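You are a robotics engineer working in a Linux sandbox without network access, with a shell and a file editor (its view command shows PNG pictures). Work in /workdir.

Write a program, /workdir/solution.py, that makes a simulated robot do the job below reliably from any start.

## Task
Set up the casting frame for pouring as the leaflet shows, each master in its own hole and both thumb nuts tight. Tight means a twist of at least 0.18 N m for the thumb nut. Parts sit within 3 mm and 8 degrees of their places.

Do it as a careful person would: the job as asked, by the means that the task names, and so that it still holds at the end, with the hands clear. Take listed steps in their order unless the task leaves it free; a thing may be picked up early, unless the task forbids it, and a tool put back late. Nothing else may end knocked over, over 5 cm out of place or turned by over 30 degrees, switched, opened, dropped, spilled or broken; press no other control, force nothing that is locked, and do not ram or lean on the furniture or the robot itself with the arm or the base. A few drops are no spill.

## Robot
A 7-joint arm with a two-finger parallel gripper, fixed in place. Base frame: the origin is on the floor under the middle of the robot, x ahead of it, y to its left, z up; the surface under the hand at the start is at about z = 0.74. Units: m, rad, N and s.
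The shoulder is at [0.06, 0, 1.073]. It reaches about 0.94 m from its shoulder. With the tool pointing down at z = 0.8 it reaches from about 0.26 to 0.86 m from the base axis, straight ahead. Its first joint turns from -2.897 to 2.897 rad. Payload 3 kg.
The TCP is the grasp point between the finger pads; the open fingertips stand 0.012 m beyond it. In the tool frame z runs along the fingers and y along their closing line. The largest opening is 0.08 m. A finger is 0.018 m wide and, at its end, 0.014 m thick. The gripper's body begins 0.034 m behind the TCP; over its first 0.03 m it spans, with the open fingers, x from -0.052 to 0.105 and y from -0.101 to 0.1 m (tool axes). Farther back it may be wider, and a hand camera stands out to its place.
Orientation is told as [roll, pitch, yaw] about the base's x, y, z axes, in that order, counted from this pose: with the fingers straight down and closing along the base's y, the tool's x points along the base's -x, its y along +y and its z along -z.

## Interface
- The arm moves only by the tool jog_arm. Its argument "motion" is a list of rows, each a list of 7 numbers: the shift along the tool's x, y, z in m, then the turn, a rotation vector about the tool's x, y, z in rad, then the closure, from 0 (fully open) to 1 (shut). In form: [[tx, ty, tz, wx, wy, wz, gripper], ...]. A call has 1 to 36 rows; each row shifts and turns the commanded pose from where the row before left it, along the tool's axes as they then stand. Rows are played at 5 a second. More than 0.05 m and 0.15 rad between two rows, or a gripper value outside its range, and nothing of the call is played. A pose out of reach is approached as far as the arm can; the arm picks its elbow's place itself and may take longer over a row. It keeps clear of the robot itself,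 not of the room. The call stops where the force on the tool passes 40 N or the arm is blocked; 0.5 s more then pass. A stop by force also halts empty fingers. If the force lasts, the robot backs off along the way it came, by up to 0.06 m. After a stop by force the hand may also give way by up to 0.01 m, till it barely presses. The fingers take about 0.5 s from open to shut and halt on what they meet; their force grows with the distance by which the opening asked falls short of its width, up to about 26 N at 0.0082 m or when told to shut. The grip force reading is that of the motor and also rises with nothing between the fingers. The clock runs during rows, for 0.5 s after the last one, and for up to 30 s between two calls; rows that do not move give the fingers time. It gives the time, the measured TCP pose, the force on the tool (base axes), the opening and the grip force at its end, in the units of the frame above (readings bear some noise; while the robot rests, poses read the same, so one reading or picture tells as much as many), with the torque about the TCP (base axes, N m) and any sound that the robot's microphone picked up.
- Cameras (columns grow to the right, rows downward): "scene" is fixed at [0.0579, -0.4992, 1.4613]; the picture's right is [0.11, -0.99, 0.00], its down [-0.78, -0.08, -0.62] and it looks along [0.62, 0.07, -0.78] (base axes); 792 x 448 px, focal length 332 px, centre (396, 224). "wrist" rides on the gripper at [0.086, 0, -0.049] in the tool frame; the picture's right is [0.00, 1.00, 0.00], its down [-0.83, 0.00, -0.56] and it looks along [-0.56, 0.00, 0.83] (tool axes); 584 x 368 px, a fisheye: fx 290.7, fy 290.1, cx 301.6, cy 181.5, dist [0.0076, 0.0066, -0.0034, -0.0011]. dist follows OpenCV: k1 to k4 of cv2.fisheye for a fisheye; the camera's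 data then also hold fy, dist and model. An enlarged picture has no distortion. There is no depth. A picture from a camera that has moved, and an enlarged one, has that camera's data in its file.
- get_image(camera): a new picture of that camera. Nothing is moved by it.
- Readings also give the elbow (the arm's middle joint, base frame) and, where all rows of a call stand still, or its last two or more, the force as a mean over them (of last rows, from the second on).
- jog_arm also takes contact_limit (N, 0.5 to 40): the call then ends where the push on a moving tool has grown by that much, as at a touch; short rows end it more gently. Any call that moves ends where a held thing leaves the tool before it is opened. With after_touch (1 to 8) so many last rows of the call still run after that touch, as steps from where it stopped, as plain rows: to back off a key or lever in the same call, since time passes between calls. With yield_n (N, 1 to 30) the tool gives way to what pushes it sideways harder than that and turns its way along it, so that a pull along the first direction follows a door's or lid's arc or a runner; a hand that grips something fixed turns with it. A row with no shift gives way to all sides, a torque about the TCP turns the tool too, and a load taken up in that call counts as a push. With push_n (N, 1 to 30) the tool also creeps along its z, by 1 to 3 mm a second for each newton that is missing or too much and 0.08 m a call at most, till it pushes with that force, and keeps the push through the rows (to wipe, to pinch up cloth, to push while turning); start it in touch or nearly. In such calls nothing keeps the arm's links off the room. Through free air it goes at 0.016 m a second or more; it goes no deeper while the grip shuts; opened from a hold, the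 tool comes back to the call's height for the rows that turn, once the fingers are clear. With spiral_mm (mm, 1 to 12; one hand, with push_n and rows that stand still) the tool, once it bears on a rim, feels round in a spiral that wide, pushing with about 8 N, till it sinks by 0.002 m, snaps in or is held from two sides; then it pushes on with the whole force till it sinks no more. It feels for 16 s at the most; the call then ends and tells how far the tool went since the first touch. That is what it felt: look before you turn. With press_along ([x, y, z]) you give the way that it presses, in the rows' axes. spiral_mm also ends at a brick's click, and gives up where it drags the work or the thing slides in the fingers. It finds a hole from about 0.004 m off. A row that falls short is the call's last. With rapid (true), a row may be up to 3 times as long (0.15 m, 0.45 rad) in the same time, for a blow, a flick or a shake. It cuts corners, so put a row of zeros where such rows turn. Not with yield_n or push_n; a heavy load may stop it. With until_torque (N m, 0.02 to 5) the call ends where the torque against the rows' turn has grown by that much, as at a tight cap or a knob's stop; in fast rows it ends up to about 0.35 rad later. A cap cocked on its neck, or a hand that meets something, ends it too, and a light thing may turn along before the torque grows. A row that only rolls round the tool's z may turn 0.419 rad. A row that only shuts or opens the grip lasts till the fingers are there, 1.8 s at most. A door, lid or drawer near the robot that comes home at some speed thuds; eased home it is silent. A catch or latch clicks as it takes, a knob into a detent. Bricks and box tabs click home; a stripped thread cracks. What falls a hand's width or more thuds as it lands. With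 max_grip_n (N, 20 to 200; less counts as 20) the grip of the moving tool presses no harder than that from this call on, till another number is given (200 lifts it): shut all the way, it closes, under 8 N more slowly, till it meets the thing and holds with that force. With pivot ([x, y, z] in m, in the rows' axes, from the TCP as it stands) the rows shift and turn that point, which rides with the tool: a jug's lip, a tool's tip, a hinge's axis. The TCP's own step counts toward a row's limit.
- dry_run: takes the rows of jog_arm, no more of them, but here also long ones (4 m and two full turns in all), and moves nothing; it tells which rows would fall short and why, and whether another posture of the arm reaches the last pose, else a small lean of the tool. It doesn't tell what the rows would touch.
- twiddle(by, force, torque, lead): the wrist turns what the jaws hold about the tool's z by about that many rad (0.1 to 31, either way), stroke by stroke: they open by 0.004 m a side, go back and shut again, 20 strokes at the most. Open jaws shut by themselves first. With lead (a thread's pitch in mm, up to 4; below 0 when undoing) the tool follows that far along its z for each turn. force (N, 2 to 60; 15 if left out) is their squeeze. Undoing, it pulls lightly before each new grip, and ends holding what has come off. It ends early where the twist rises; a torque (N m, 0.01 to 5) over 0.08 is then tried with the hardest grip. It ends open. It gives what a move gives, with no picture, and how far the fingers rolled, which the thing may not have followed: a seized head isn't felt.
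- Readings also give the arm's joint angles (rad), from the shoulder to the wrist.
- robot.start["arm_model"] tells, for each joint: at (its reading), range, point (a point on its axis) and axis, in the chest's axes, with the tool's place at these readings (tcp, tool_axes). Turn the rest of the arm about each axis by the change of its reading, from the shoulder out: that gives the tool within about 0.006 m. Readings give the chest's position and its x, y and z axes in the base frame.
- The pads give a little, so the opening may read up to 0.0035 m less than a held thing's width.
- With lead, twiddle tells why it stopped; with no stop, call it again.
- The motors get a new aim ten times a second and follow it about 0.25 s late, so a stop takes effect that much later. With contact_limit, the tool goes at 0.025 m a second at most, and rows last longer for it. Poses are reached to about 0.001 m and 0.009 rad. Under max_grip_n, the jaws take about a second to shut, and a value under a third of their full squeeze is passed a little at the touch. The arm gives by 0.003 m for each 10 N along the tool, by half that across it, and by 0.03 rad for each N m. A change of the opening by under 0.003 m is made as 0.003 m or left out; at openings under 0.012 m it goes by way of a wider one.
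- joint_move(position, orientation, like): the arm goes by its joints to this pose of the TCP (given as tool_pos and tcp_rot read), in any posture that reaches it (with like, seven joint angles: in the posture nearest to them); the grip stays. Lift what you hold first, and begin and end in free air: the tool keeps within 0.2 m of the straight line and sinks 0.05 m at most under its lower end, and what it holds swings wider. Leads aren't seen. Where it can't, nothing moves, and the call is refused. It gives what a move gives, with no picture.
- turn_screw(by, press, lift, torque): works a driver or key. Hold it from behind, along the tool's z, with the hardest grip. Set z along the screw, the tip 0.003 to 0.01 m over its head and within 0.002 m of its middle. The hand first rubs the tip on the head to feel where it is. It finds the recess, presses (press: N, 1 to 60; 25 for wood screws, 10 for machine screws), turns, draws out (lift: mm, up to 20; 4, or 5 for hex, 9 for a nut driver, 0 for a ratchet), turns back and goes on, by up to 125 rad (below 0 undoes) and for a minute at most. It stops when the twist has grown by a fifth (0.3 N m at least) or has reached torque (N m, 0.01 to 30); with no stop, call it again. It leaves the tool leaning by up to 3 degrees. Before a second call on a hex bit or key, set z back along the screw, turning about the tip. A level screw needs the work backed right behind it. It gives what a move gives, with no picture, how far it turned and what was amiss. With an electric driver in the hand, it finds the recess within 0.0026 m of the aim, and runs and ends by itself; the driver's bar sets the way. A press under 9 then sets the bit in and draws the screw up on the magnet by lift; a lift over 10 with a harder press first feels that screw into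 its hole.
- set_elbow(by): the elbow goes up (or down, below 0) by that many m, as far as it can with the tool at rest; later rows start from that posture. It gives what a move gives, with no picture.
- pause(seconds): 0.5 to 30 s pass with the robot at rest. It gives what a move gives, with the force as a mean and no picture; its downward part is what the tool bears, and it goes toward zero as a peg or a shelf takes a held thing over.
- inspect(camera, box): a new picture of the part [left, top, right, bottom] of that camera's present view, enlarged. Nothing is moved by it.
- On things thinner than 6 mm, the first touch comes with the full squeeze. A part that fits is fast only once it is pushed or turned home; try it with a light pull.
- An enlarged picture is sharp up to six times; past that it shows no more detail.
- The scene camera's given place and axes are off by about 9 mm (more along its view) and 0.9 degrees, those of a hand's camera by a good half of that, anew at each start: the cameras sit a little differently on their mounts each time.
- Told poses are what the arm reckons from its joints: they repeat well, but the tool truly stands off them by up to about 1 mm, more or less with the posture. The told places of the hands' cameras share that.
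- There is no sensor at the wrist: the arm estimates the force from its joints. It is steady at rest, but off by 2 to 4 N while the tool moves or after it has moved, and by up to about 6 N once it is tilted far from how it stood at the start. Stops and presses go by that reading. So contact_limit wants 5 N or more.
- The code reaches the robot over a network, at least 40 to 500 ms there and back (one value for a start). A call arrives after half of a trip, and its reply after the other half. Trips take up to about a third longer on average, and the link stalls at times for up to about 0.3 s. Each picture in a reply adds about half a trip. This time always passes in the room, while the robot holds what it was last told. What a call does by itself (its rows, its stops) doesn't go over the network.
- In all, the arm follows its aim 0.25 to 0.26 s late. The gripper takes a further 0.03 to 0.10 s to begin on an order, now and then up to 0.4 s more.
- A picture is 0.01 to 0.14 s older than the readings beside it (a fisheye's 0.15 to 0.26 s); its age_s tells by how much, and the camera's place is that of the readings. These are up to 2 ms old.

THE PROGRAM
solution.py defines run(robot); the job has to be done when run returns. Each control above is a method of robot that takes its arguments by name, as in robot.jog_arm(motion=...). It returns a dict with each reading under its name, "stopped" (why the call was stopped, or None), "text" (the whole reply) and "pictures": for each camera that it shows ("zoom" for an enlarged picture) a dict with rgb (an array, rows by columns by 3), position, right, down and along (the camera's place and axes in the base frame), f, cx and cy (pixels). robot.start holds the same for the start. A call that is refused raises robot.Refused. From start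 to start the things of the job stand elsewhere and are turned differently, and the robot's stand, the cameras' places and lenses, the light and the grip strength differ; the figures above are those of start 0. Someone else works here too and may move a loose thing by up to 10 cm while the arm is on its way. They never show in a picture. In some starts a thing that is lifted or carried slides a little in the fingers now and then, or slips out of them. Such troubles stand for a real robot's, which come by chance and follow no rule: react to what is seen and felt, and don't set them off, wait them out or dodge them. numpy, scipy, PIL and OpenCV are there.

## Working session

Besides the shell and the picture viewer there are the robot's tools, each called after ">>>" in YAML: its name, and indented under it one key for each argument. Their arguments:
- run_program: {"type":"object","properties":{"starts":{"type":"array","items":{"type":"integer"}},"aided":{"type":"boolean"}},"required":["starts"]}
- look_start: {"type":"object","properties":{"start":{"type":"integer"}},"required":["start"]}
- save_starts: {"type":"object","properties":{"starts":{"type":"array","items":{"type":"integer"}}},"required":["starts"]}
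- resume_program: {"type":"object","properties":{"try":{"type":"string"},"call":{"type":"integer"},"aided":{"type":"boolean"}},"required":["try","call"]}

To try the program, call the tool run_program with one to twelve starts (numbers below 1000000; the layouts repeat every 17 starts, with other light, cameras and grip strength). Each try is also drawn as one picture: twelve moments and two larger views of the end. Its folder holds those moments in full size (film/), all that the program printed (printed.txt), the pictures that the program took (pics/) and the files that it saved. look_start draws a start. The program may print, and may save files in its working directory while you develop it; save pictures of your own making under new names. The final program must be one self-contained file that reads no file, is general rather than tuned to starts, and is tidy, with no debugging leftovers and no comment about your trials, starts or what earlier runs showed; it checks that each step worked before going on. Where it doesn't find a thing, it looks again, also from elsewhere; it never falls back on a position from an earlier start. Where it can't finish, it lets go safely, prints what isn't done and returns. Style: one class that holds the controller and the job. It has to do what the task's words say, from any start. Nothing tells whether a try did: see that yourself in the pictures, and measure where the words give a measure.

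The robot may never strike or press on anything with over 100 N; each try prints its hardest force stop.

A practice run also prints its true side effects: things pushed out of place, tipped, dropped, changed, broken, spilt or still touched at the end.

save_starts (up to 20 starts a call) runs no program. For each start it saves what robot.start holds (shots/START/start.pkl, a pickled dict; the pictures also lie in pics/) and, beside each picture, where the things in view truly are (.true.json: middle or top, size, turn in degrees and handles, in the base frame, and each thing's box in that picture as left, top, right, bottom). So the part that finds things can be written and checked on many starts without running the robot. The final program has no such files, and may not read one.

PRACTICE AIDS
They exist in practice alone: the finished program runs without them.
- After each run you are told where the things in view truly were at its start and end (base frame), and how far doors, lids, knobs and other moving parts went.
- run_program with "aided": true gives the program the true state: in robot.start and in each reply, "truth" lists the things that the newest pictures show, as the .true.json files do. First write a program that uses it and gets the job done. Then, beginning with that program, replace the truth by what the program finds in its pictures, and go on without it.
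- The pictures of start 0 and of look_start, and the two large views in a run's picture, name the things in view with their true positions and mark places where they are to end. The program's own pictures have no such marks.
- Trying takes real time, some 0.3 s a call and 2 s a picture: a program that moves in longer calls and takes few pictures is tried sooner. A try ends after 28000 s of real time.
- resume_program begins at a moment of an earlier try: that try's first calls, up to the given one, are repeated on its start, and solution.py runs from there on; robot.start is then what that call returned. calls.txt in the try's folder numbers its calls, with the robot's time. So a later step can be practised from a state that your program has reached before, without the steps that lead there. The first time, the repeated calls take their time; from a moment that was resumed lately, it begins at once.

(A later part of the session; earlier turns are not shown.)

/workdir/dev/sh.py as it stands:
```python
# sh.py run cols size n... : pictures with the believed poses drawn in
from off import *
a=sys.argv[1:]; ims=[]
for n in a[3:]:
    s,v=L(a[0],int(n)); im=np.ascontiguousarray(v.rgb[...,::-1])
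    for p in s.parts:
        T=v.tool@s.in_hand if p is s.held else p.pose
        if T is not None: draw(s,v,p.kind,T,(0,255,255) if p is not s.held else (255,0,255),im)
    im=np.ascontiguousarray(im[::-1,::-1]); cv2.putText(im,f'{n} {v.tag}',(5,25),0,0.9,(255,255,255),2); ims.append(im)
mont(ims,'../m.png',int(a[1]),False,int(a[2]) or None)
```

```bash
cd /workdir; cut -c1-190 runs/023_start3/log.txt | grep -v " lower False\| fit v\|fit_plate\|empty_hand\|is_home True\|stopped in row.*changed by" | head -230
```

```text
   0.0 #0  EXP 3 namespace(skip=('master',), drop={8: 8, 10: 9, 12: 9}, tighten=False, over=0.0)
  39.4 #22  calibrate True n8 mount [-0.7  1.1  5.2] [-1.4  1.6  2.3] plate [614.2 -87.1 739.9 y-95.2 t0.0]
  64.2 #42  spot_parts v11 missing [] tilted ['rabbit[788.6 -171.4 743.1 y-169.7 t23.4]', 'thumb nut[470.6 119.2 743.9 y110.6 t27.5]']
  64.2 #42  ===== long wall move 0 8 real 68
 103.5 #48  fit_anew v21 [658.8 178.9 746.1 y97.6 t0.3] 0.86
 103.5 #48  plan_placing at [ 0.  0. 68.] pitch 0 w 6.0 goal [658.6 -91.8 748.7 y84.9 t0.0]
 121.6 #58  pick width 5.7 force [-0.1, -1.0, 0.7] [ 0.3 -0.  67.9] [-0.   0.1 -0. ]
 121.6 #58  DROPPING long wall in row 8
 126.0 #60  SETBACK in advance the long wall slipped out of the fingers
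 154.7 #82  spot_parts v25 missing [] tilted ['rabbit[787.5 -170.3 739.3 y145.3 t10.6]', 'long wall[680.6 -21.6 762.1 y86.7 t106.0]', 'thumb nut[475.1 117.4 744.1 y-168.6 t24.5]']
 154.7 #82  ===== long wall move 1 8 real 139
 184.2 #88  fit_anew v35 [681.3 -21.3 761.9 y86.9 t105.7] 0.87
 184.2 #88  plan_parking long wall None
 195.3 #94  fit_anew v38 [765.2 -39.4 740.1 y0.5 t0.0] 0.89
 195.3 #94  plan_parking thumb nut at [ 0.3  0.  17. ] pitch 0 w 29.9 goal [592.0 422.0 739.9 y60.0 t0.0]
 211.7 #104  pick width 29.4 force [0.7, -0.5, -0.1] [ 1.   0.  17.5] [0.2 0.4 0. ]
 216.1 #105       ! jog_arm stopped in row 19: the held thing left the tool; the command force: [-0.9, -0.4, -0.6] wrist_torque: [0.03, -0.24, 0.03] width: 0.0 heard: thud
 216.1 #105  SETBACK in travel the thumb nut slipped out of the fingers
 246.8 #127  spot_parts v42 missing [] tilted ['long wall[680.6 -21.6 762.0 y87.0 t105.7]', 'thumb nut[642.4 411.5 753.9 y-8.1 t180.0]']
 246.8 #127  ===== long wall move 2 8 real 220
 280.6 #133  fit_anew v52 [681.6 -21.5 761.9 y86.9 t106.1] 0.88
 280.6 #133  plan_parking long wall None
 302.2 #142  drag [716.2 -23.4 777.9 y-3.1 t0.0] by [ 30. -30.   0.] force [-1.4, -0.2, -0.4]
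 330.5 #164  spot_parts v55 missing [] tilted ['cone[525.4 -408.4 741.0 y-18.4 t7.3]', 'long wall[706.5 -41.9 742.9 y85.2 t90.0]', 'thumb nut[471.0 119.0 744.2 y129.8 t26.6]', 'thumb nut[642
 330.5 #164  ===== long wall move 3 8 real 284
 359.2 #170  fit_anew v65 [707.3 -41.7 742.9 y85.1 t90.0] 0.82
 359.2 #170  plan_parking long wall None
 379.8 #179  drag [743.1 -44.7 764.9 y-4.9 t0.0] by [10. 20.  0.] force [-0.8, -0.7, -1.0]
 408.2 #201  spot_parts v68 missing [] tilted ['long wall[716.8 -23.1 742.9 y85.2 t90.0]', 'thumb nut[475.5 117.4 744.4 y-153.6 t25.9]', 'thumb nut[642.4 411.6 753.9 y-4.6 t180.0]']
 408.2 #201  ===== long wall move 4 8 real 346
 437.1 #207  fit_anew v78 [717.7 -22.6 742.9 y85.1 t90.0] 0.85
 437.1 #207  plan_parking long wall at [ 0.  10.4 36. ] pitch 90 w 72.0 goal [402.0 302.8 834.9 y60.0 t90.0]
 455.4 #217  pick width 71.2 force [-0.2, -0.2, 0.2] [ 0.  36.  10.2] [90.  -0.2  0.2]
 462.5 #219  measure_held [ 0.3 35.9  9.8] [89.9 -0.1  0.1] TRUE d[ 0.9 -1.2 -0. ] tilt 90 vs 90
 477.4 #228  set_down 
 477.4 #228  ===== long wall move 5 8 real 382
 490.2 #234  fit_anew v83 [438.1 365.0 834.9 y110.2 t90.0] 0.94
 490.2 #234  plan_parking long wall at [-81.   0.  68.] pitch 35 w 6.0 goal [356.0 458.0 739.9 y-90.0 t0.0]
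 508.4 #244  pick width 6.1 force [0.0, -0.2, -1.2] [ 27.2  -0.  102.3] [  54.1   -0.  -171.7]
 509.9 #245       ! jog_arm stopped in row 5: the held thing left the tool; the commande force: [-0.8, -2.0, 1.3] wrist_torque: [-0.11, -0.2, -0.12] width: 0.0 heard: thud
 509.9 #245  SETBACK in travel the long wall slipped out of the fingers
 539.4 #267  spot_parts v87 missing ['long wall'] tilted ['thumb nut[474.1 124.4 761.1 y-173.9 t159.9]', 'thumb nut[642.4 411.1 753.9 y13.6 t180.0]']
 587.0 #287  spot_parts v87 missing ['long wall'] tilted ['thumb nut[475.4 117.5 744.6 y-166.2 t24.1]', 'thumb nut[642.4 411.1 753.9 y26.0 t180.0]']
 633.6 #307  spot_parts v87 missing ['long wall'] tilted ['thumb nut[478.0 122.0 744.6 y-86.7 t25.0]', 'thumb nut[642.3 411.3 753.9 y25.9 t180.0]']
 633.6 #307  ===== long wall move 6 8 real 533
 667.3 #313  fit_anew v117 [706.1 185.2 746.1 y97.5 t0.2] 0.90
 667.3 #313  plan_placing at [ 9.  0. 68.] pitch 0 w 6.0 goal [658.9 -91.7 748.7 y84.8 t0.0]
 682.0 #323  pick width 5.7 force [0.9, 0.0, -0.9] [ 9.  0. 68.] [0.  0.4 0. ]
 685.8 #325  measure_held [ 9.  -0.3 68.1] [0.  0.4 0.2] TRUE d[-0.7  0.5 -0.1] tilt 1 vs 0
 692.8 #331  measure_held [ 9.  -0.2 68. ] [0.  0.4 0.2] TRUE d[-0.9 -0.5 -0.2] tilt 0 vs 0
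 699.2 #335  insert [-0.8 -0.2 0.4 y0.2 t0.1]
 704.7 #339  ===== long wall move 7 8 real 576
 714.3 #345  fit_anew v125 [659.1 -92.7 749.0 y84.8 t0.1] 0.90
 714.3 #345  ===== long wall move 0 9 real 583
 714.3 #345  SETBACK in advance the long wall was not found
 741.7 #367  spot_parts v128 missing ['long wall'] tilted ['thumb nut[475.1 117.4 744.8 y-155.8 t25.5]', 'thumb nut[642.4 411.4 754.0 y12.4 t180.0]']
 783.8 #387  spot_parts v128 missing ['long wall'] tilted ['thumb nut[474.5 117.9 743.8 y-147.1 t19.8]', 'thumb nut[642.7 411.1 753.9 y9.1 t180.0]']
 829.8 #407  spot_parts v128 missing ['long wall'] tilted ['cone[522.0 -409.1 743.0 y121.3 t16.1]', 'cone[683.2 -302.5 743.1 y-80.4 t23.9]', 'thumb nut[478.1 121.8 744.0 y-75.7 t26.2]', 'thu
 829.8 #407  ===== long wall move 1 9 real 706
 829.8 #407  SETBACK in advance the long wall was not found
 874.7 #429  spot_parts v158 missing ['long wall'] tilted ['cone[524.3 -408.3 741.5 y130.4 t7.9]', 'thumb nut[475.2 117.6 744.3 y-156.0 t23.3]', 'thumb nut[642.4 411.4 753.9 y-13.9 t180.0]']
 926.5 #449  spot_parts v158 missing ['long wall'] tilted ['cone[525.5 -410.8 742.6 y-165.8 t19.9]', 'thumb nut[474.6 118.2 743.3 y-151.9 t17.1]', 'thumb nut[642.6 411.4 754.0 y9.9 t180.0]']
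 980.2 #469  spot_parts v158 missing ['long wall'] tilted ['cone[522.9 -409.7 742.5 y144.0 t16.2]', 'cone[683.0 -302.1 743.4 y-73.8 t23.4]', 'thumb nut[475.0 117.3 744.1 y-139.8 t24.0]', 'th
 980.2 #469  ===== long wall move 2 9 real 867
 980.2 #469  SETBACK in advance the long wall was not found
1027.8 #491  spot_parts v188 missing ['long wall'] tilted ['cone[684.8 -301.0 750.0 y-92.0 t40.3]', 'thumb nut[642.5 411.2 753.9 y14.4 t180.0]']
1081.1 #511  spot_parts v188 missing ['long wall'] tilted ['cone[681.2 -304.5 743.6 y8.9 t19.5]', 'thumb nut[642.5 411.1 753.9 y12.4 t180.0]']
1128.6 #531  spot_parts v188 missing ['long wall'] tilted ['cone[523.1 -409.3 743.7 y126.2 t15.3]', 'cone[681.2 -304.2 742.8 y16.8 t18.4]', 'thumb nut[475.4 117.4 745.5 y-158.1 t25.3]', 'thu
1128.6 #531  ===== long wall move 3 9 real 1007
1128.6 #531  SETBACK in advance the long wall was not found
1175.6 #553  spot_parts v218 missing ['long wall'] tilted ['thumb nut[642.5 411.2 753.9 y3.2 t180.0]']
1221.6 #573  spot_parts v218 missing ['long wall'] tilted ['thumb nut[475.2 117.8 744.1 y-149.8 t20.7]', 'thumb nut[642.6 411.2 753.9 y-2.1 t180.0]']
1267.7 #593  spot_parts v218 missing [] tilted ['cone[522.5 -409.2 742.6 y129.6 t15.2]', 'cone[682.9 -302.4 743.4 y-73.2 t23.0]', 'long wall[326.9 177.9 750.5 y-117.0 t10.3]', 'thumb nut[477
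1267.7 #593  ===== long wall move 4 9 real 1142
1305.3 #599  fit_anew v248 [329.0 188.5 740.3 y-118.7 t5.4] 0.48
1305.3 #599  SETBACK in advance the long wall is not where it was
1335.1 #621  spot_parts v251 missing ['long wall'] tilted ['thumb nut[475.0 117.4 744.7 y-175.1 t24.8]', 'thumb nut[642.4 411.6 753.9 y12.3 t180.0]']
1381.4 #641  spot_parts v251 missing ['long wall'] tilted ['thumb nut[475.1 117.5 743.8 y-176.8 t22.1]', 'thumb nut[642.6 411.5 753.9 y12.2 t180.0]']
1429.3 #661  spot_parts v251 missing [] tilted ['cone[522.5 -409.2 742.3 y130.0 t14.4]', 'cone[683.0 -301.6 742.9 y-74.9 t22.9]', 'thumb nut[474.8 117.5 744.7 y-179.7 t23.5]', 'thumb nut[642
1429.3 #661  ===== long wall move 5 9 real 1299
1467.5 #668  fit_anew v281 [329.3 188.5 740.2 y61.3 t5.2] 0.53
1467.5 #668  plan_placing at [ 0.  0. 68.] pitch 0 w 6.0 goal [568.6 -83.2 748.7 y84.8 t0.0]
1484.3 #678  pick width 5.7 force [0.1, -0.6, -0.8] [ 0.9  0.  67.9] [0.  0.4 0. ]
1489.3 #680  measure_held [ 0.1 -0.2 68. ] [-0.  -0.1  0.1] TRUE d[-0.8 -0.7  3.9] tilt 0 vs 1
1496.4 #686  measure_held [ 0.1 -0.2 68. ] [-0.  -0.2  0.1] TRUE d[-0.7 -0.6  4.7] tilt 0 vs 1
1502.3 #690  insert [0.2 -0.6 4.6 y-0.0 t0.3]
1507.7 #694  ===== long wall move 6 9 real 1349
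1517.2 #700  fit_anew v289 [569.3 -82.9 749.0 y-95.1 t0.2] 0.90
1517.2 #700  ===== review
1526.2 #706  review []
1526.2 #706  ===== short wall move 0 10 real 1363
1536.4 #712  fit_anew v295 [611.0 172.8 745.2 y97.6 t0.1] 0.96
1536.4 #712  plan_placing at [18.  0. 72.] pitch 0 w 6.0 goal [607.0 -166.3 748.7 y-5.3 t0.0]
1553.6 #722  pick width 5.3 force [1.3, -0.8, -0.9] [17.8 -0.  72.9] [-0.  -0.1 -0. ]
1553.6 #722  DROPPING short wall in row 9
1558.4 #724  SETBACK in advance the short wall slipped out of the fingers
1585.8 #746  spot_parts v299 missing [] tilted ['short wall[712.2 -15.9 742.9 y116.0 t90.0]', 'thumb nut[470.9 119.5 744.6 y124.6 t25.4]', 'thumb nut[642.4 411.4 753.9 y9.0 t180.0]']
1585.8 #746  ===== review
1615.8 #752  review []
1615.8 #752  ===== short wall move 1 10 real 1436
1626.1 #758  fit_anew v312 [563.1 166.5 745.6 y97.6 t0.2] 0.95
1626.1 #758  plan_placing at [-18.   0.  72.] pitch 0 w 6.0 goal [606.9 -166.4 748.7 y-5.2 t0.0]
1643.4 #768  pick width 5.3 force [0.0, -0.3, -1.8] [-18.4  -0.   72.2] [-0.  -0.3 -0. ]
1648.4 #770  measure_held [-18.3  -0.2  72.3] [-0.  -0.2  0.2] TRUE d[-0.1  1.2  1.4] tilt 2 vs 0
1653.3 #775  measure_held [-18.2  -0.2  72.3] [-0.  -0.2  0.2] TRUE d[0.  0.7 1.3] tilt 2 vs 0
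1671.0 #780  insert [-0.5 -0.4 0.8 y0.1 t0.3]
1676.5 #784  ===== short wall move 2 10 real 1482
1686.5 #790  fit_anew v320 [607.4 -166.5 748.5 y-5.2 t0.1] 0.86
1686.5 #790  ===== short wall move 0 11 real 1489
1697.0 #796  fit_anew v323 [712.6 -15.7 742.9 y116.1 t90.0] 0.87
1697.0 #796  plan_parking short wall None
1725.4 #806  drag [745.0 0.1 764.9 y-18.9 t0.0] by [ 50. 150.   0.] force [0.2, -0.4, -1.5]
1755.1 #828  spot_parts v326 missing [] tilted ['short wall[790.4 76.5 742.9 y142.2 t90.0]', 'thumb nut[475.0 118.0 743.7 y-153.9 t21.7]', 'thumb nut[642.3 411.4 754.0 y-0.1 t180.0]']
1755.1 #828  ===== review
1782.8 #834  review []
1782.8 #834  ===== short wall move 1 11 real 1565
1795.1 #840  fit_anew v339 [790.8 76.9 743.0 y142.2 t89.9] 0.89
1795.1 #840  plan_parking short wall at [ 0.  10.4 36. ] pitch 90 w 72.0 goal [529.2 396.1 742.9 y-112.8 t89.9]
1814.3 #850  pick width 71.0 force [0.6, 0.4, -1.3] [  0.3 -36.   10.3] [  -0.  -127.3 -127.3]
1820.2 #852  measure_held [  0.8 -36.1  10.7] [ -0.5 127.3 127.2] TRUE d[-1.5  0.1 -1.1] tilt 90 vs 90
1834.8 #861  set_down 
1834.8 #861  ===== short wall move 2 11 real 1599
1845.4 #867  fit_anew v344 [529.7 396.4 742.9 y-113.1 t90.0] 0.85
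1845.4 #867  plan_parking short wall at [-15.   10.4  36. ] pitch 90 w 72.0 goal [352.0 426.0 800.9 y90.0 t90.0]
1868.2 #878  pick width 71.0 force [0.5, -0.4, -0.4] [-14.6  36.   10.1] [90.   0.1 -0.1]
1875.2 #880  measure_held [-14.4  36.   10.1] [90.   0.  -0.2] TRUE d[-0.  -1.1  0.7] tilt 90 vs 90
1889.4 #889  set_down 
1889.4 #889  ===== short wall move 3 11 real 1635
1901.8 #895  fit_anew v349 [352.5 425.2 801.0 y-146.1 t90.0] 0.93
1901.8 #895  plan_placing at [-18.   0.  68.] pitch 24 w 6.0 goal [621.6 -8.6 748.7 y-5.2 t0.0]
1921.6 #905  pick width 6.1 force [0.2, -1.1, 1.4] [11.2 -0.  69.4] [-0.  23.9  0. ]
1929.1 #907  measure_held [11.3 -0.2 69.4] [-0.  24.   0.3] TRUE d[-0.7  0.2 -0.5] tilt 0 vs 0
1933.9 #912  measure_held [11.2 -0.2 69.4] [-0.  23.8  0.3] TRUE d[-0.8  1.3 -0.5] tilt 0 vs 0
1951.5 #917  insert [-1.1 0.3 -0.4 y-0.0 t0.2]
1957.3 #921  ===== short wall move 4 11 real 1697
1967.8 #927  fit_anew v357 [621.0 -7.8 748.8 y-5.5 t0.8] 0.92
1967.8 #927  ===== review
1977.1 #933  review ['cone', 'mushroom', 'penguin', 'pawn', 'cone', 'rabbit', 'owl', 'cat']
1977.1 #933  ===== clamp bar move 0 12 real 1711
1989.6 #939  fit_anew v363 [720.4 -351.1 739.8 y73.4 t0.0] 0.95
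1989.6 #939  plan_placing at [-32.1   0.   15.8] pitch 12 w 20.0 goal [613.9 -87.4 820.7 y-95.0 t0.0]
2007.9 #949  pick width 19.7 force [-1.1, -0.1, -2.1] [28.1 -0.  22. ] [  18.4   -0.  -179.1]
2007.9 #949  DROPPING clamp bar in row 9
2013.1 #952  SETBACK in advance the clamp bar slipped out of the fingers
2040.3 #974  spot_parts v367 missing [] tilted ['cone[797.5 -178.0 743.9 y-52.3 t63.1]', 'clamp bar[638.8 -327.6 765.3 y91.2 t89.8]', 'thumb nut[470.7 118.8 744.7 y131.5 t26.8]', 'thumb nut[
2040.3 #974  ===== review
2068.8 #980  review []
2068.8 #980  ===== clamp bar move 1 12 real 1790
2079.7 #986  fit_anew v380 [639.2 -327.3 765.9 y91.2 t90.4] 0.92
2079.7 #986  plan_parking clamp bar None
2099.2 #995  rake [623.2 -327.7 773.9 y1.2 t0.0] pull [57.   1.2  0. ] force [-0.5, -0.7, -1.4]
2125.9 #1017  spot_parts v383 missing [] tilted ['cone[776.0 -193.9 752.1 y129.6 t98.4]', 'thumb nut[642.7 411.4 754.0 y6.7 t180.0]']
2125.9 #1017  ===== review
2149.9 #1023  review []
2149.9 #1023  ===== clamp bar move 2 12 real 1858
2161.6 #1029  fit_anew v396 [679.8 -326.2 739.8 y87.7 t0.0] 0.81
2161.6 #1029  plan_parking clamp bar None
2181.2 #1038  rake [674.3 -461.1 754.9 y-92.3 t0.0] pull [ 1.8 45.   0. ] force [0.2, 0.1, -0.7]
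2208.3 #1060  spot_parts v399 missing [] tilted ['cone[775.4 -192.8 755.6 y134.1 t103.0]']
2208.3 #1060  ===== review
2232.0 #1066  review []
2232.0 #1066  ===== clamp bar move 3 12 real 1920
2243.4 #1072  fit_anew v412 [681.7 -288.6 739.9 y87.4 t0.0] 0.79
2243.4 #1072  plan_placing at [45.   0.  13.5] pitch 0 w 20.0 goal [614.2 -86.2 820.7 y85.0 t0.0]
2261.7 #1082  pick width 19.7 force [-0.8, -1.4, -3.4] [45.3  0.  13.2] [-0.   0.2 -0. ]
2265.3 #1084  measure_held [45.4 -0.2 12.8] [ 0.   0.7 -0. ] TRUE d[-0.7  0.  -0.2] tilt 0 vs 1
2271.4 #1090  measure_held [45.3 -0.1 13.1] [ 0.   0.3 -0.1] TRUE d[-1.  -0.2 -0.4] tilt 1 vs 1
2280.8 #1094  insert [-0.6 -0.4 0.3 y-0.3 t0.2]
2285.8 #1098  ===== clamp bar move 4 12 real 1955
2295.5 #1104  fit_anew v420 [614.3 -86.5 821.2 y84.7 t0.2] 0.94
2295.5 #1104  ===== review
2304.3 #1110  review ['cone', 'mushroom', 'penguin', 'pawn', 'cone', 'rabbit', 'owl', 'cat']
2304.3 #1110  ===== thumb nut move 0 13 real 1967
2314.7 #1116  fit_anew v426 [474.7 121.6 740.0 y-3.8 t0.0] 0.89
2314.7 #1116  plan_placing at [ 0.3  0.2 17. ] pitch 0 w 29.9 goal [623.2 19.1 832.7 y-5.0 t0.0]
2330.6 #1126  pick width 29.2 force [-0.1, -0.3, -1.7] [ 1.   0.  17.5] [  0.1   0.2 -29.6]
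2333.9 #1128  measure_held [ 1.1 -0.3 17.5] [  0.    0.2 -29.5] TRUE d[-0.9  1.2 -0.1] tilt 0 vs 0
2340.6 #1134  measure_held [ 1.2 -0.3 17.4] [ -0.    0.2 -29.4] TRUE d[-1.4  0.4  0.6] tilt 0 vs 0
2346.0 #1138  insert [-0.2 0.2 7.8 y0.0 t0.2]
2351.2 #1142  ===== thumb nut move 1 13 real 2009
2360.8 #1148  fit_anew v434 [623.5 18.9 840.5 y-2.6 t0.6] 0.81
2360.8 #1148  ===== thumb nut move 0 14 real 2017
2373.7 #1154  fit_anew v437 [642.9 412.2 753.8 y4.5 t180.0] 0.85
2373.7 #1154  plan_parking thumb nut at [-1.2  1.5 -2.6] pitch 160 w 30.0 goal [500.0 430.0 753.9 y19.5 t180.0]
2390.2 #1164  pick width 29.0 force [-1.0, 1.2, -0.8] [-2.7  0.1  2.4] [-153.2   73.4  -26.8]
2394.1 #1166  measure_held [-2.  -0.3  2.4] [-153.2   73.6  -27.8] TRUE d[-1.2  0.2 -0.7] tilt 179 vs 179
2408.7 #1175  set_down 
2408.7 #1175  ===== thumb nut move 1 14 real 2054
2419.3 #1181  fit_anew v442 [500.2 430.4 754.0 y22.7 t180.0] 0.88
2419.3 #1181  plan_parking thumb nut at [-1.  -1.7 -2.6] pitch 160 w 30.0 goal [364.0 394.0 753.9 y142.7 t180.0]
2435.6 #1191  pick width 29.0 force [-0.7, -2.5, -1.9] [-2.7  0.1  1.7] [145.5  83.3  25.5]
2442.5 #1193  measure_held [-2.1 -0.2  1.7] [145.5  83.3  25.8] TRUE d[-1.1 -0.2 -0.6] tilt 180 vs 180
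2445.9 #1195       ! jog_arm stopped in row 5: the held thing left the tool; the commande force: [-0.6, -0.3, 0.1] wrist_torque: [-0.28, 0.03, 0.03] width: 0.0166
2445.9 #1195  SETBACK in lower the thumb nut slipped out of the fingers
2485.2 #1219       ! joint_move  force: [-0.1, -0.7, -0.8] wrist_torque: [-0.16, 0.06, 0.1] width: 0.08 joint angles: [-0.75, 0.492, -0.009, 1.623, 0.007, 1.127, -0.002]
2485.2 #1219  change_posture 
2485.2 #1220  spot_parts v447 missing [] tilted ['cone[789.3 -169.6 754.6 y-12.2 t99.3]', 'thumb nut[358.7 395.7 753.9 y14.3 t180.0]']
2485.2 #1220  ===== review
2511.0 #1226  review []
2511.0 #1226  ===== thumb nut move 2 14 real 2142
2525.4 #1233  fit_anew v460 [359.0 396.2 753.9 y23.8 t180.0] 0.83
2525.4 #1233  plan_parking thumb nut at [-1.9 -0.6 -2.6] pitch 160 w 30.0 goal [500.0 430.0 753.9 y83.8 t180.0]
2544.6 #1243  pick width 29.2 force [-0.6, -0.5, -1.4] [-2.9  0.1  2.6] [171.6  27.4  30.3]
2549.6 #1245  measure_held [-2.6 -0.3  2.5] [171.6  27.5  30.9] TRUE d[-0.9  0.2 -0.4] tilt 180 vs 179
2564.6 #1254  set_down 
2564.6 #1254  ===== thumb nut move 3 14 real 2184
2575.7 #1260  fit_anew v465 [500.0 430.2 754.0 y86.7 t180.0] 0.86
2575.7 #1260  plan_parking thumb nut at [-0.1 -2.  -2.6] pitch 160 w 30.0 goal [644.0 430.0 753.9 y176.7 t180.0]
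2591.4 #1270  pick width 29.2 force [0.1, -1.4, -2.0] [-2.8 -0.   2.5] [118.5 114.7  20.9]
2597.9 #1272  measure_held [-2.5 -0.3  2.4] [118.4 114.6  21.4] TRUE d[-0.6  0.3 -0.3] tilt 180 vs 180
2612.7 #1281  set_down 
2612.7 #1281  ===== thumb nut move 4 14 real 2222
2622.7 #1287  fit_anew v470 [643.9 430.1 753.9 y177.4 t180.0] 0.83
2622.7 #1287  plan_parking thumb nut at [ 1.9  0.5 -2.6] pitch 160 w 30.0 goal [500.0 446.0 753.9 y-92.6 t180.0]
2636.8 #1297  pick width 28.8 force [-1.2, -0.3, -2.0] [-3.6 -0.   1.8] [-19.7 158.8  -3.3]
2643.1 #1299  measure_held [-3.  -0.3  1.9] [-19.7 158.8  -3.7] TRUE d[-0.9  0.2 -0.3] tilt 179 vs 179
2657.7 #1308  set_down 
2657.7 #1308  ===== thumb nut move 5 14 real 2260
2668.4 #1314  fit_anew v475 [500.2 446.4 753.9 y-84.2 t180.0] 0.88
2668.4 #1314  plan_parking thumb nut at [-0.1  2.  -2.6] pitch 160 w 30.0 goal [644.0 434.0 753.9 y5.8 t180.0]
2683.7 #1324  pick width 29.4 force [0.3, -1.8, -1.2] [-2.6 -0.   1.7] [-118.3  114.3  -20.8]
2690.1 #1326  measure_held [-2.1 -0.3  1.6] [-118.2  114.   -20.7] TRUE d[-0.8 -0.3 -0.2] tilt 180 vs 180
2704.6 #1335  set_down 
2704.6 #1335  ===== thumb nut move 6 14 real 2296
2714.7 #1341  fit_anew v480 [643.3 434.1 753.7 y4.8 t180.0] 0.83
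2714.7 #1341  plan_parking thumb nut at [-1.8 -0.7 -2.6] pitch 160 w 30.0 goal [500.0 414.0 753.9 y94.8 t180.0]
2730.2 #1351  pick width 28.8 force [0.7, -1.4, -0.3] [-2.9 -0.   1.5] [171.3  31.4  29.5]
2735.2 #1352       ! jog_arm stopped in row 23: the held thing left the tool; the command force: [-0.2, -0.2, -0.2] wrist_torque: [-0.25, -0.07, 0.2] width: 0.0 heard: thud
2735.2 #1352  SETBACK in travel the thumb nut slipped out of the fingers
2765.2 #1374  spot_parts v484 missing [] tilted ['cone[794.6 -177.3 742.8 y-44.9 t58.5]']
```

```bash
cd /workdir/dev; python3 sh.py 023_start12 4 380 3 4 5 6 7 8 9 10 21 22 23 24; grep -h "calibrate" ../runs/0*/log.txt | cut -c1-140 | sort | uniq | tail -40
```

```text
  25.7 #16  calibrate True n6 mount [ 5.4 -3.5 -1.3] [-7.9 -1.1  1.7] plate [638.4 -42.9 739.8 y-87.9 t0.0]
  26.1 #16  calibrate True n6 mount [ 5.6 -3.6 -1.2] [-8.  -1.6  3.5] plate [638.4 -42.9 739.7 y-88.0 t0.0]
  27.1 #18  calibrate True n6 mount [ 5.5 -3.8 -0.8] [-8.1 -0.6 -0. ] plate [638.5 -42.9 739.2 y-87.8 t0.0]
  28.1 #16  calibrate True n5 mount [0.8 2.5 3.5] [-5.  -1.2  6.8] plate [754.6 -118.0 739.9 y0.1 t0.0]
  28.7 #16  calibrate True n6 mount [-0.7  0.7  5.3] [-2.4  1.5 -2.3] plate [614.2 -87.2 739.6 y-95.0 t0.0]
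  29.4 #16  calibrate True n6 mount [-0.6  0.9  5.2] [-2.   1.5 -2. ] plate [614.3 -87.2 739.7 y-95.0 t0.0]
  30.1 #18  calibrate True n6 mount [-1.5  0.9  5. ] [-2.3  4.6 -8.9] plate [614.3 -87.2 739.9 y-94.6 t0.0]
  31.8 #15  calibrate False n5 mount [0. 0. 0.] [0. 0. 0.] plate [630.0 -444.7 740.0 y64.1 t0.0]
  33.1 #18  calibrate True n6 mount [-0.1 -3.6  0.3] [-1.5  0.2  4.5] plate [632.7 -96.0 739.5 y-99.0 t0.0]
  36.4 #22  calibrate True n8 mount [ 6.8  1.6 -3.9] [-5.2  0.1 -4.9] plate [643.3 -7.0 735.6 y-82.0 t0.0]
  37.1 #20  calibrate True n7 mount [1.7 2.3 3.4] [-6.2 -3.9  3.6] plate [754.6 -117.8 740.2 y0.2 t0.0]
  37.4 #22  calibrate True n8 mount [0.7 2.9 2.6] [-2.4 -3.7 15.7] plate [677.6 -19.8 739.1 y1.0 t0.0]
  38.2 #22  calibrate True n8 mount [-6.7  0.8  1.5] [ 1.2 -1.4 12.6] plate [699.8 -127.6 738.6 y-85.5 t0.0]
  39.4 #22  calibrate True n8 mount [-0.7  1.1  5.2] [-1.4  1.6  2.3] plate [614.2 -87.1 739.9 y-95.2 t0.0]
  40.2 #22  calibrate True n8 mount [-0.8 -3.1 -7. ] [-2.4  2.6 -3.6] plate [624.7 -64.3 738.7 y-8.8 t0.0]
  40.9 #22  calibrate True n8 mount [ -2.5  -1.8 -10.2] [-5.3  3.7 -2.5] plate [656.8 -209.7 740.1 y-94.2 t0.0]
  41.2 #22  calibrate True n8 mount [ 1.1  6.9 -5.8] [-2.2  7.5  5.8] plate [668.7 -35.1 739.5 y-89.1 t0.0]
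  44.7 #22  calibrate True n8 mount [2.2 2.6 3.1] [5.1 5.3 2.6] plate [661.7 12.2 740.3 y-89.5 t0.0]
  45.2 #22  calibrate True n8 mount [2.3 2.3 3.2] [4.2 5.1 2.9] plate [661.8 12.2 740.2 y-89.6 t0.0]
  46.1 #22  calibrate True n8 mount [2.2 1.9 3.3] [2.6 5.4 3.5] plate [661.8 12.2 740.2 y-89.6 t0.0]
  50.3 #26  calibrate True n8 mount [-1.2  5.1  2.1] [ 3.  -4.5 -1.5] plate [532.4 499.5 739.7 y-42.4 t0.0]
  50.8 #23  calibrate False n4 mount [0. 0. 0.] [0. 0. 0.] plate [710.3 -425.1 740.0 y-34.0 t0.0]
  50.8 #26  calibrate True n8 mount [-1.   5.1  2.2] [ 2.7 -5.  -1.7] plate [532.5 499.4 739.7 y-42.4 t0.0]
  54.3 #26  calibrate True n8 mount [-0.1  0.6  2. ] [1.5 1.4 4.9] plate [463.6 540.1 739.0 y-38.4 t0.0]
  79.8 #35  calibrate False n5 mount [0. 0. 0.] [0. 0. 0.] plate [672.1 -386.6 740.0 y0.0 t0.0]
 122.0 #53  calibrate False n5 mount [0. 0. 0.] [0. 0. 0.] plate [632.8 -411.6 740.0 y43.3 t0.0]
 166.9 #70  calibrate False n5 mount [0. 0. 0.] [0. 0. 0.] plate [677.0 -383.1 740.0 y1.0 t0.0]
```

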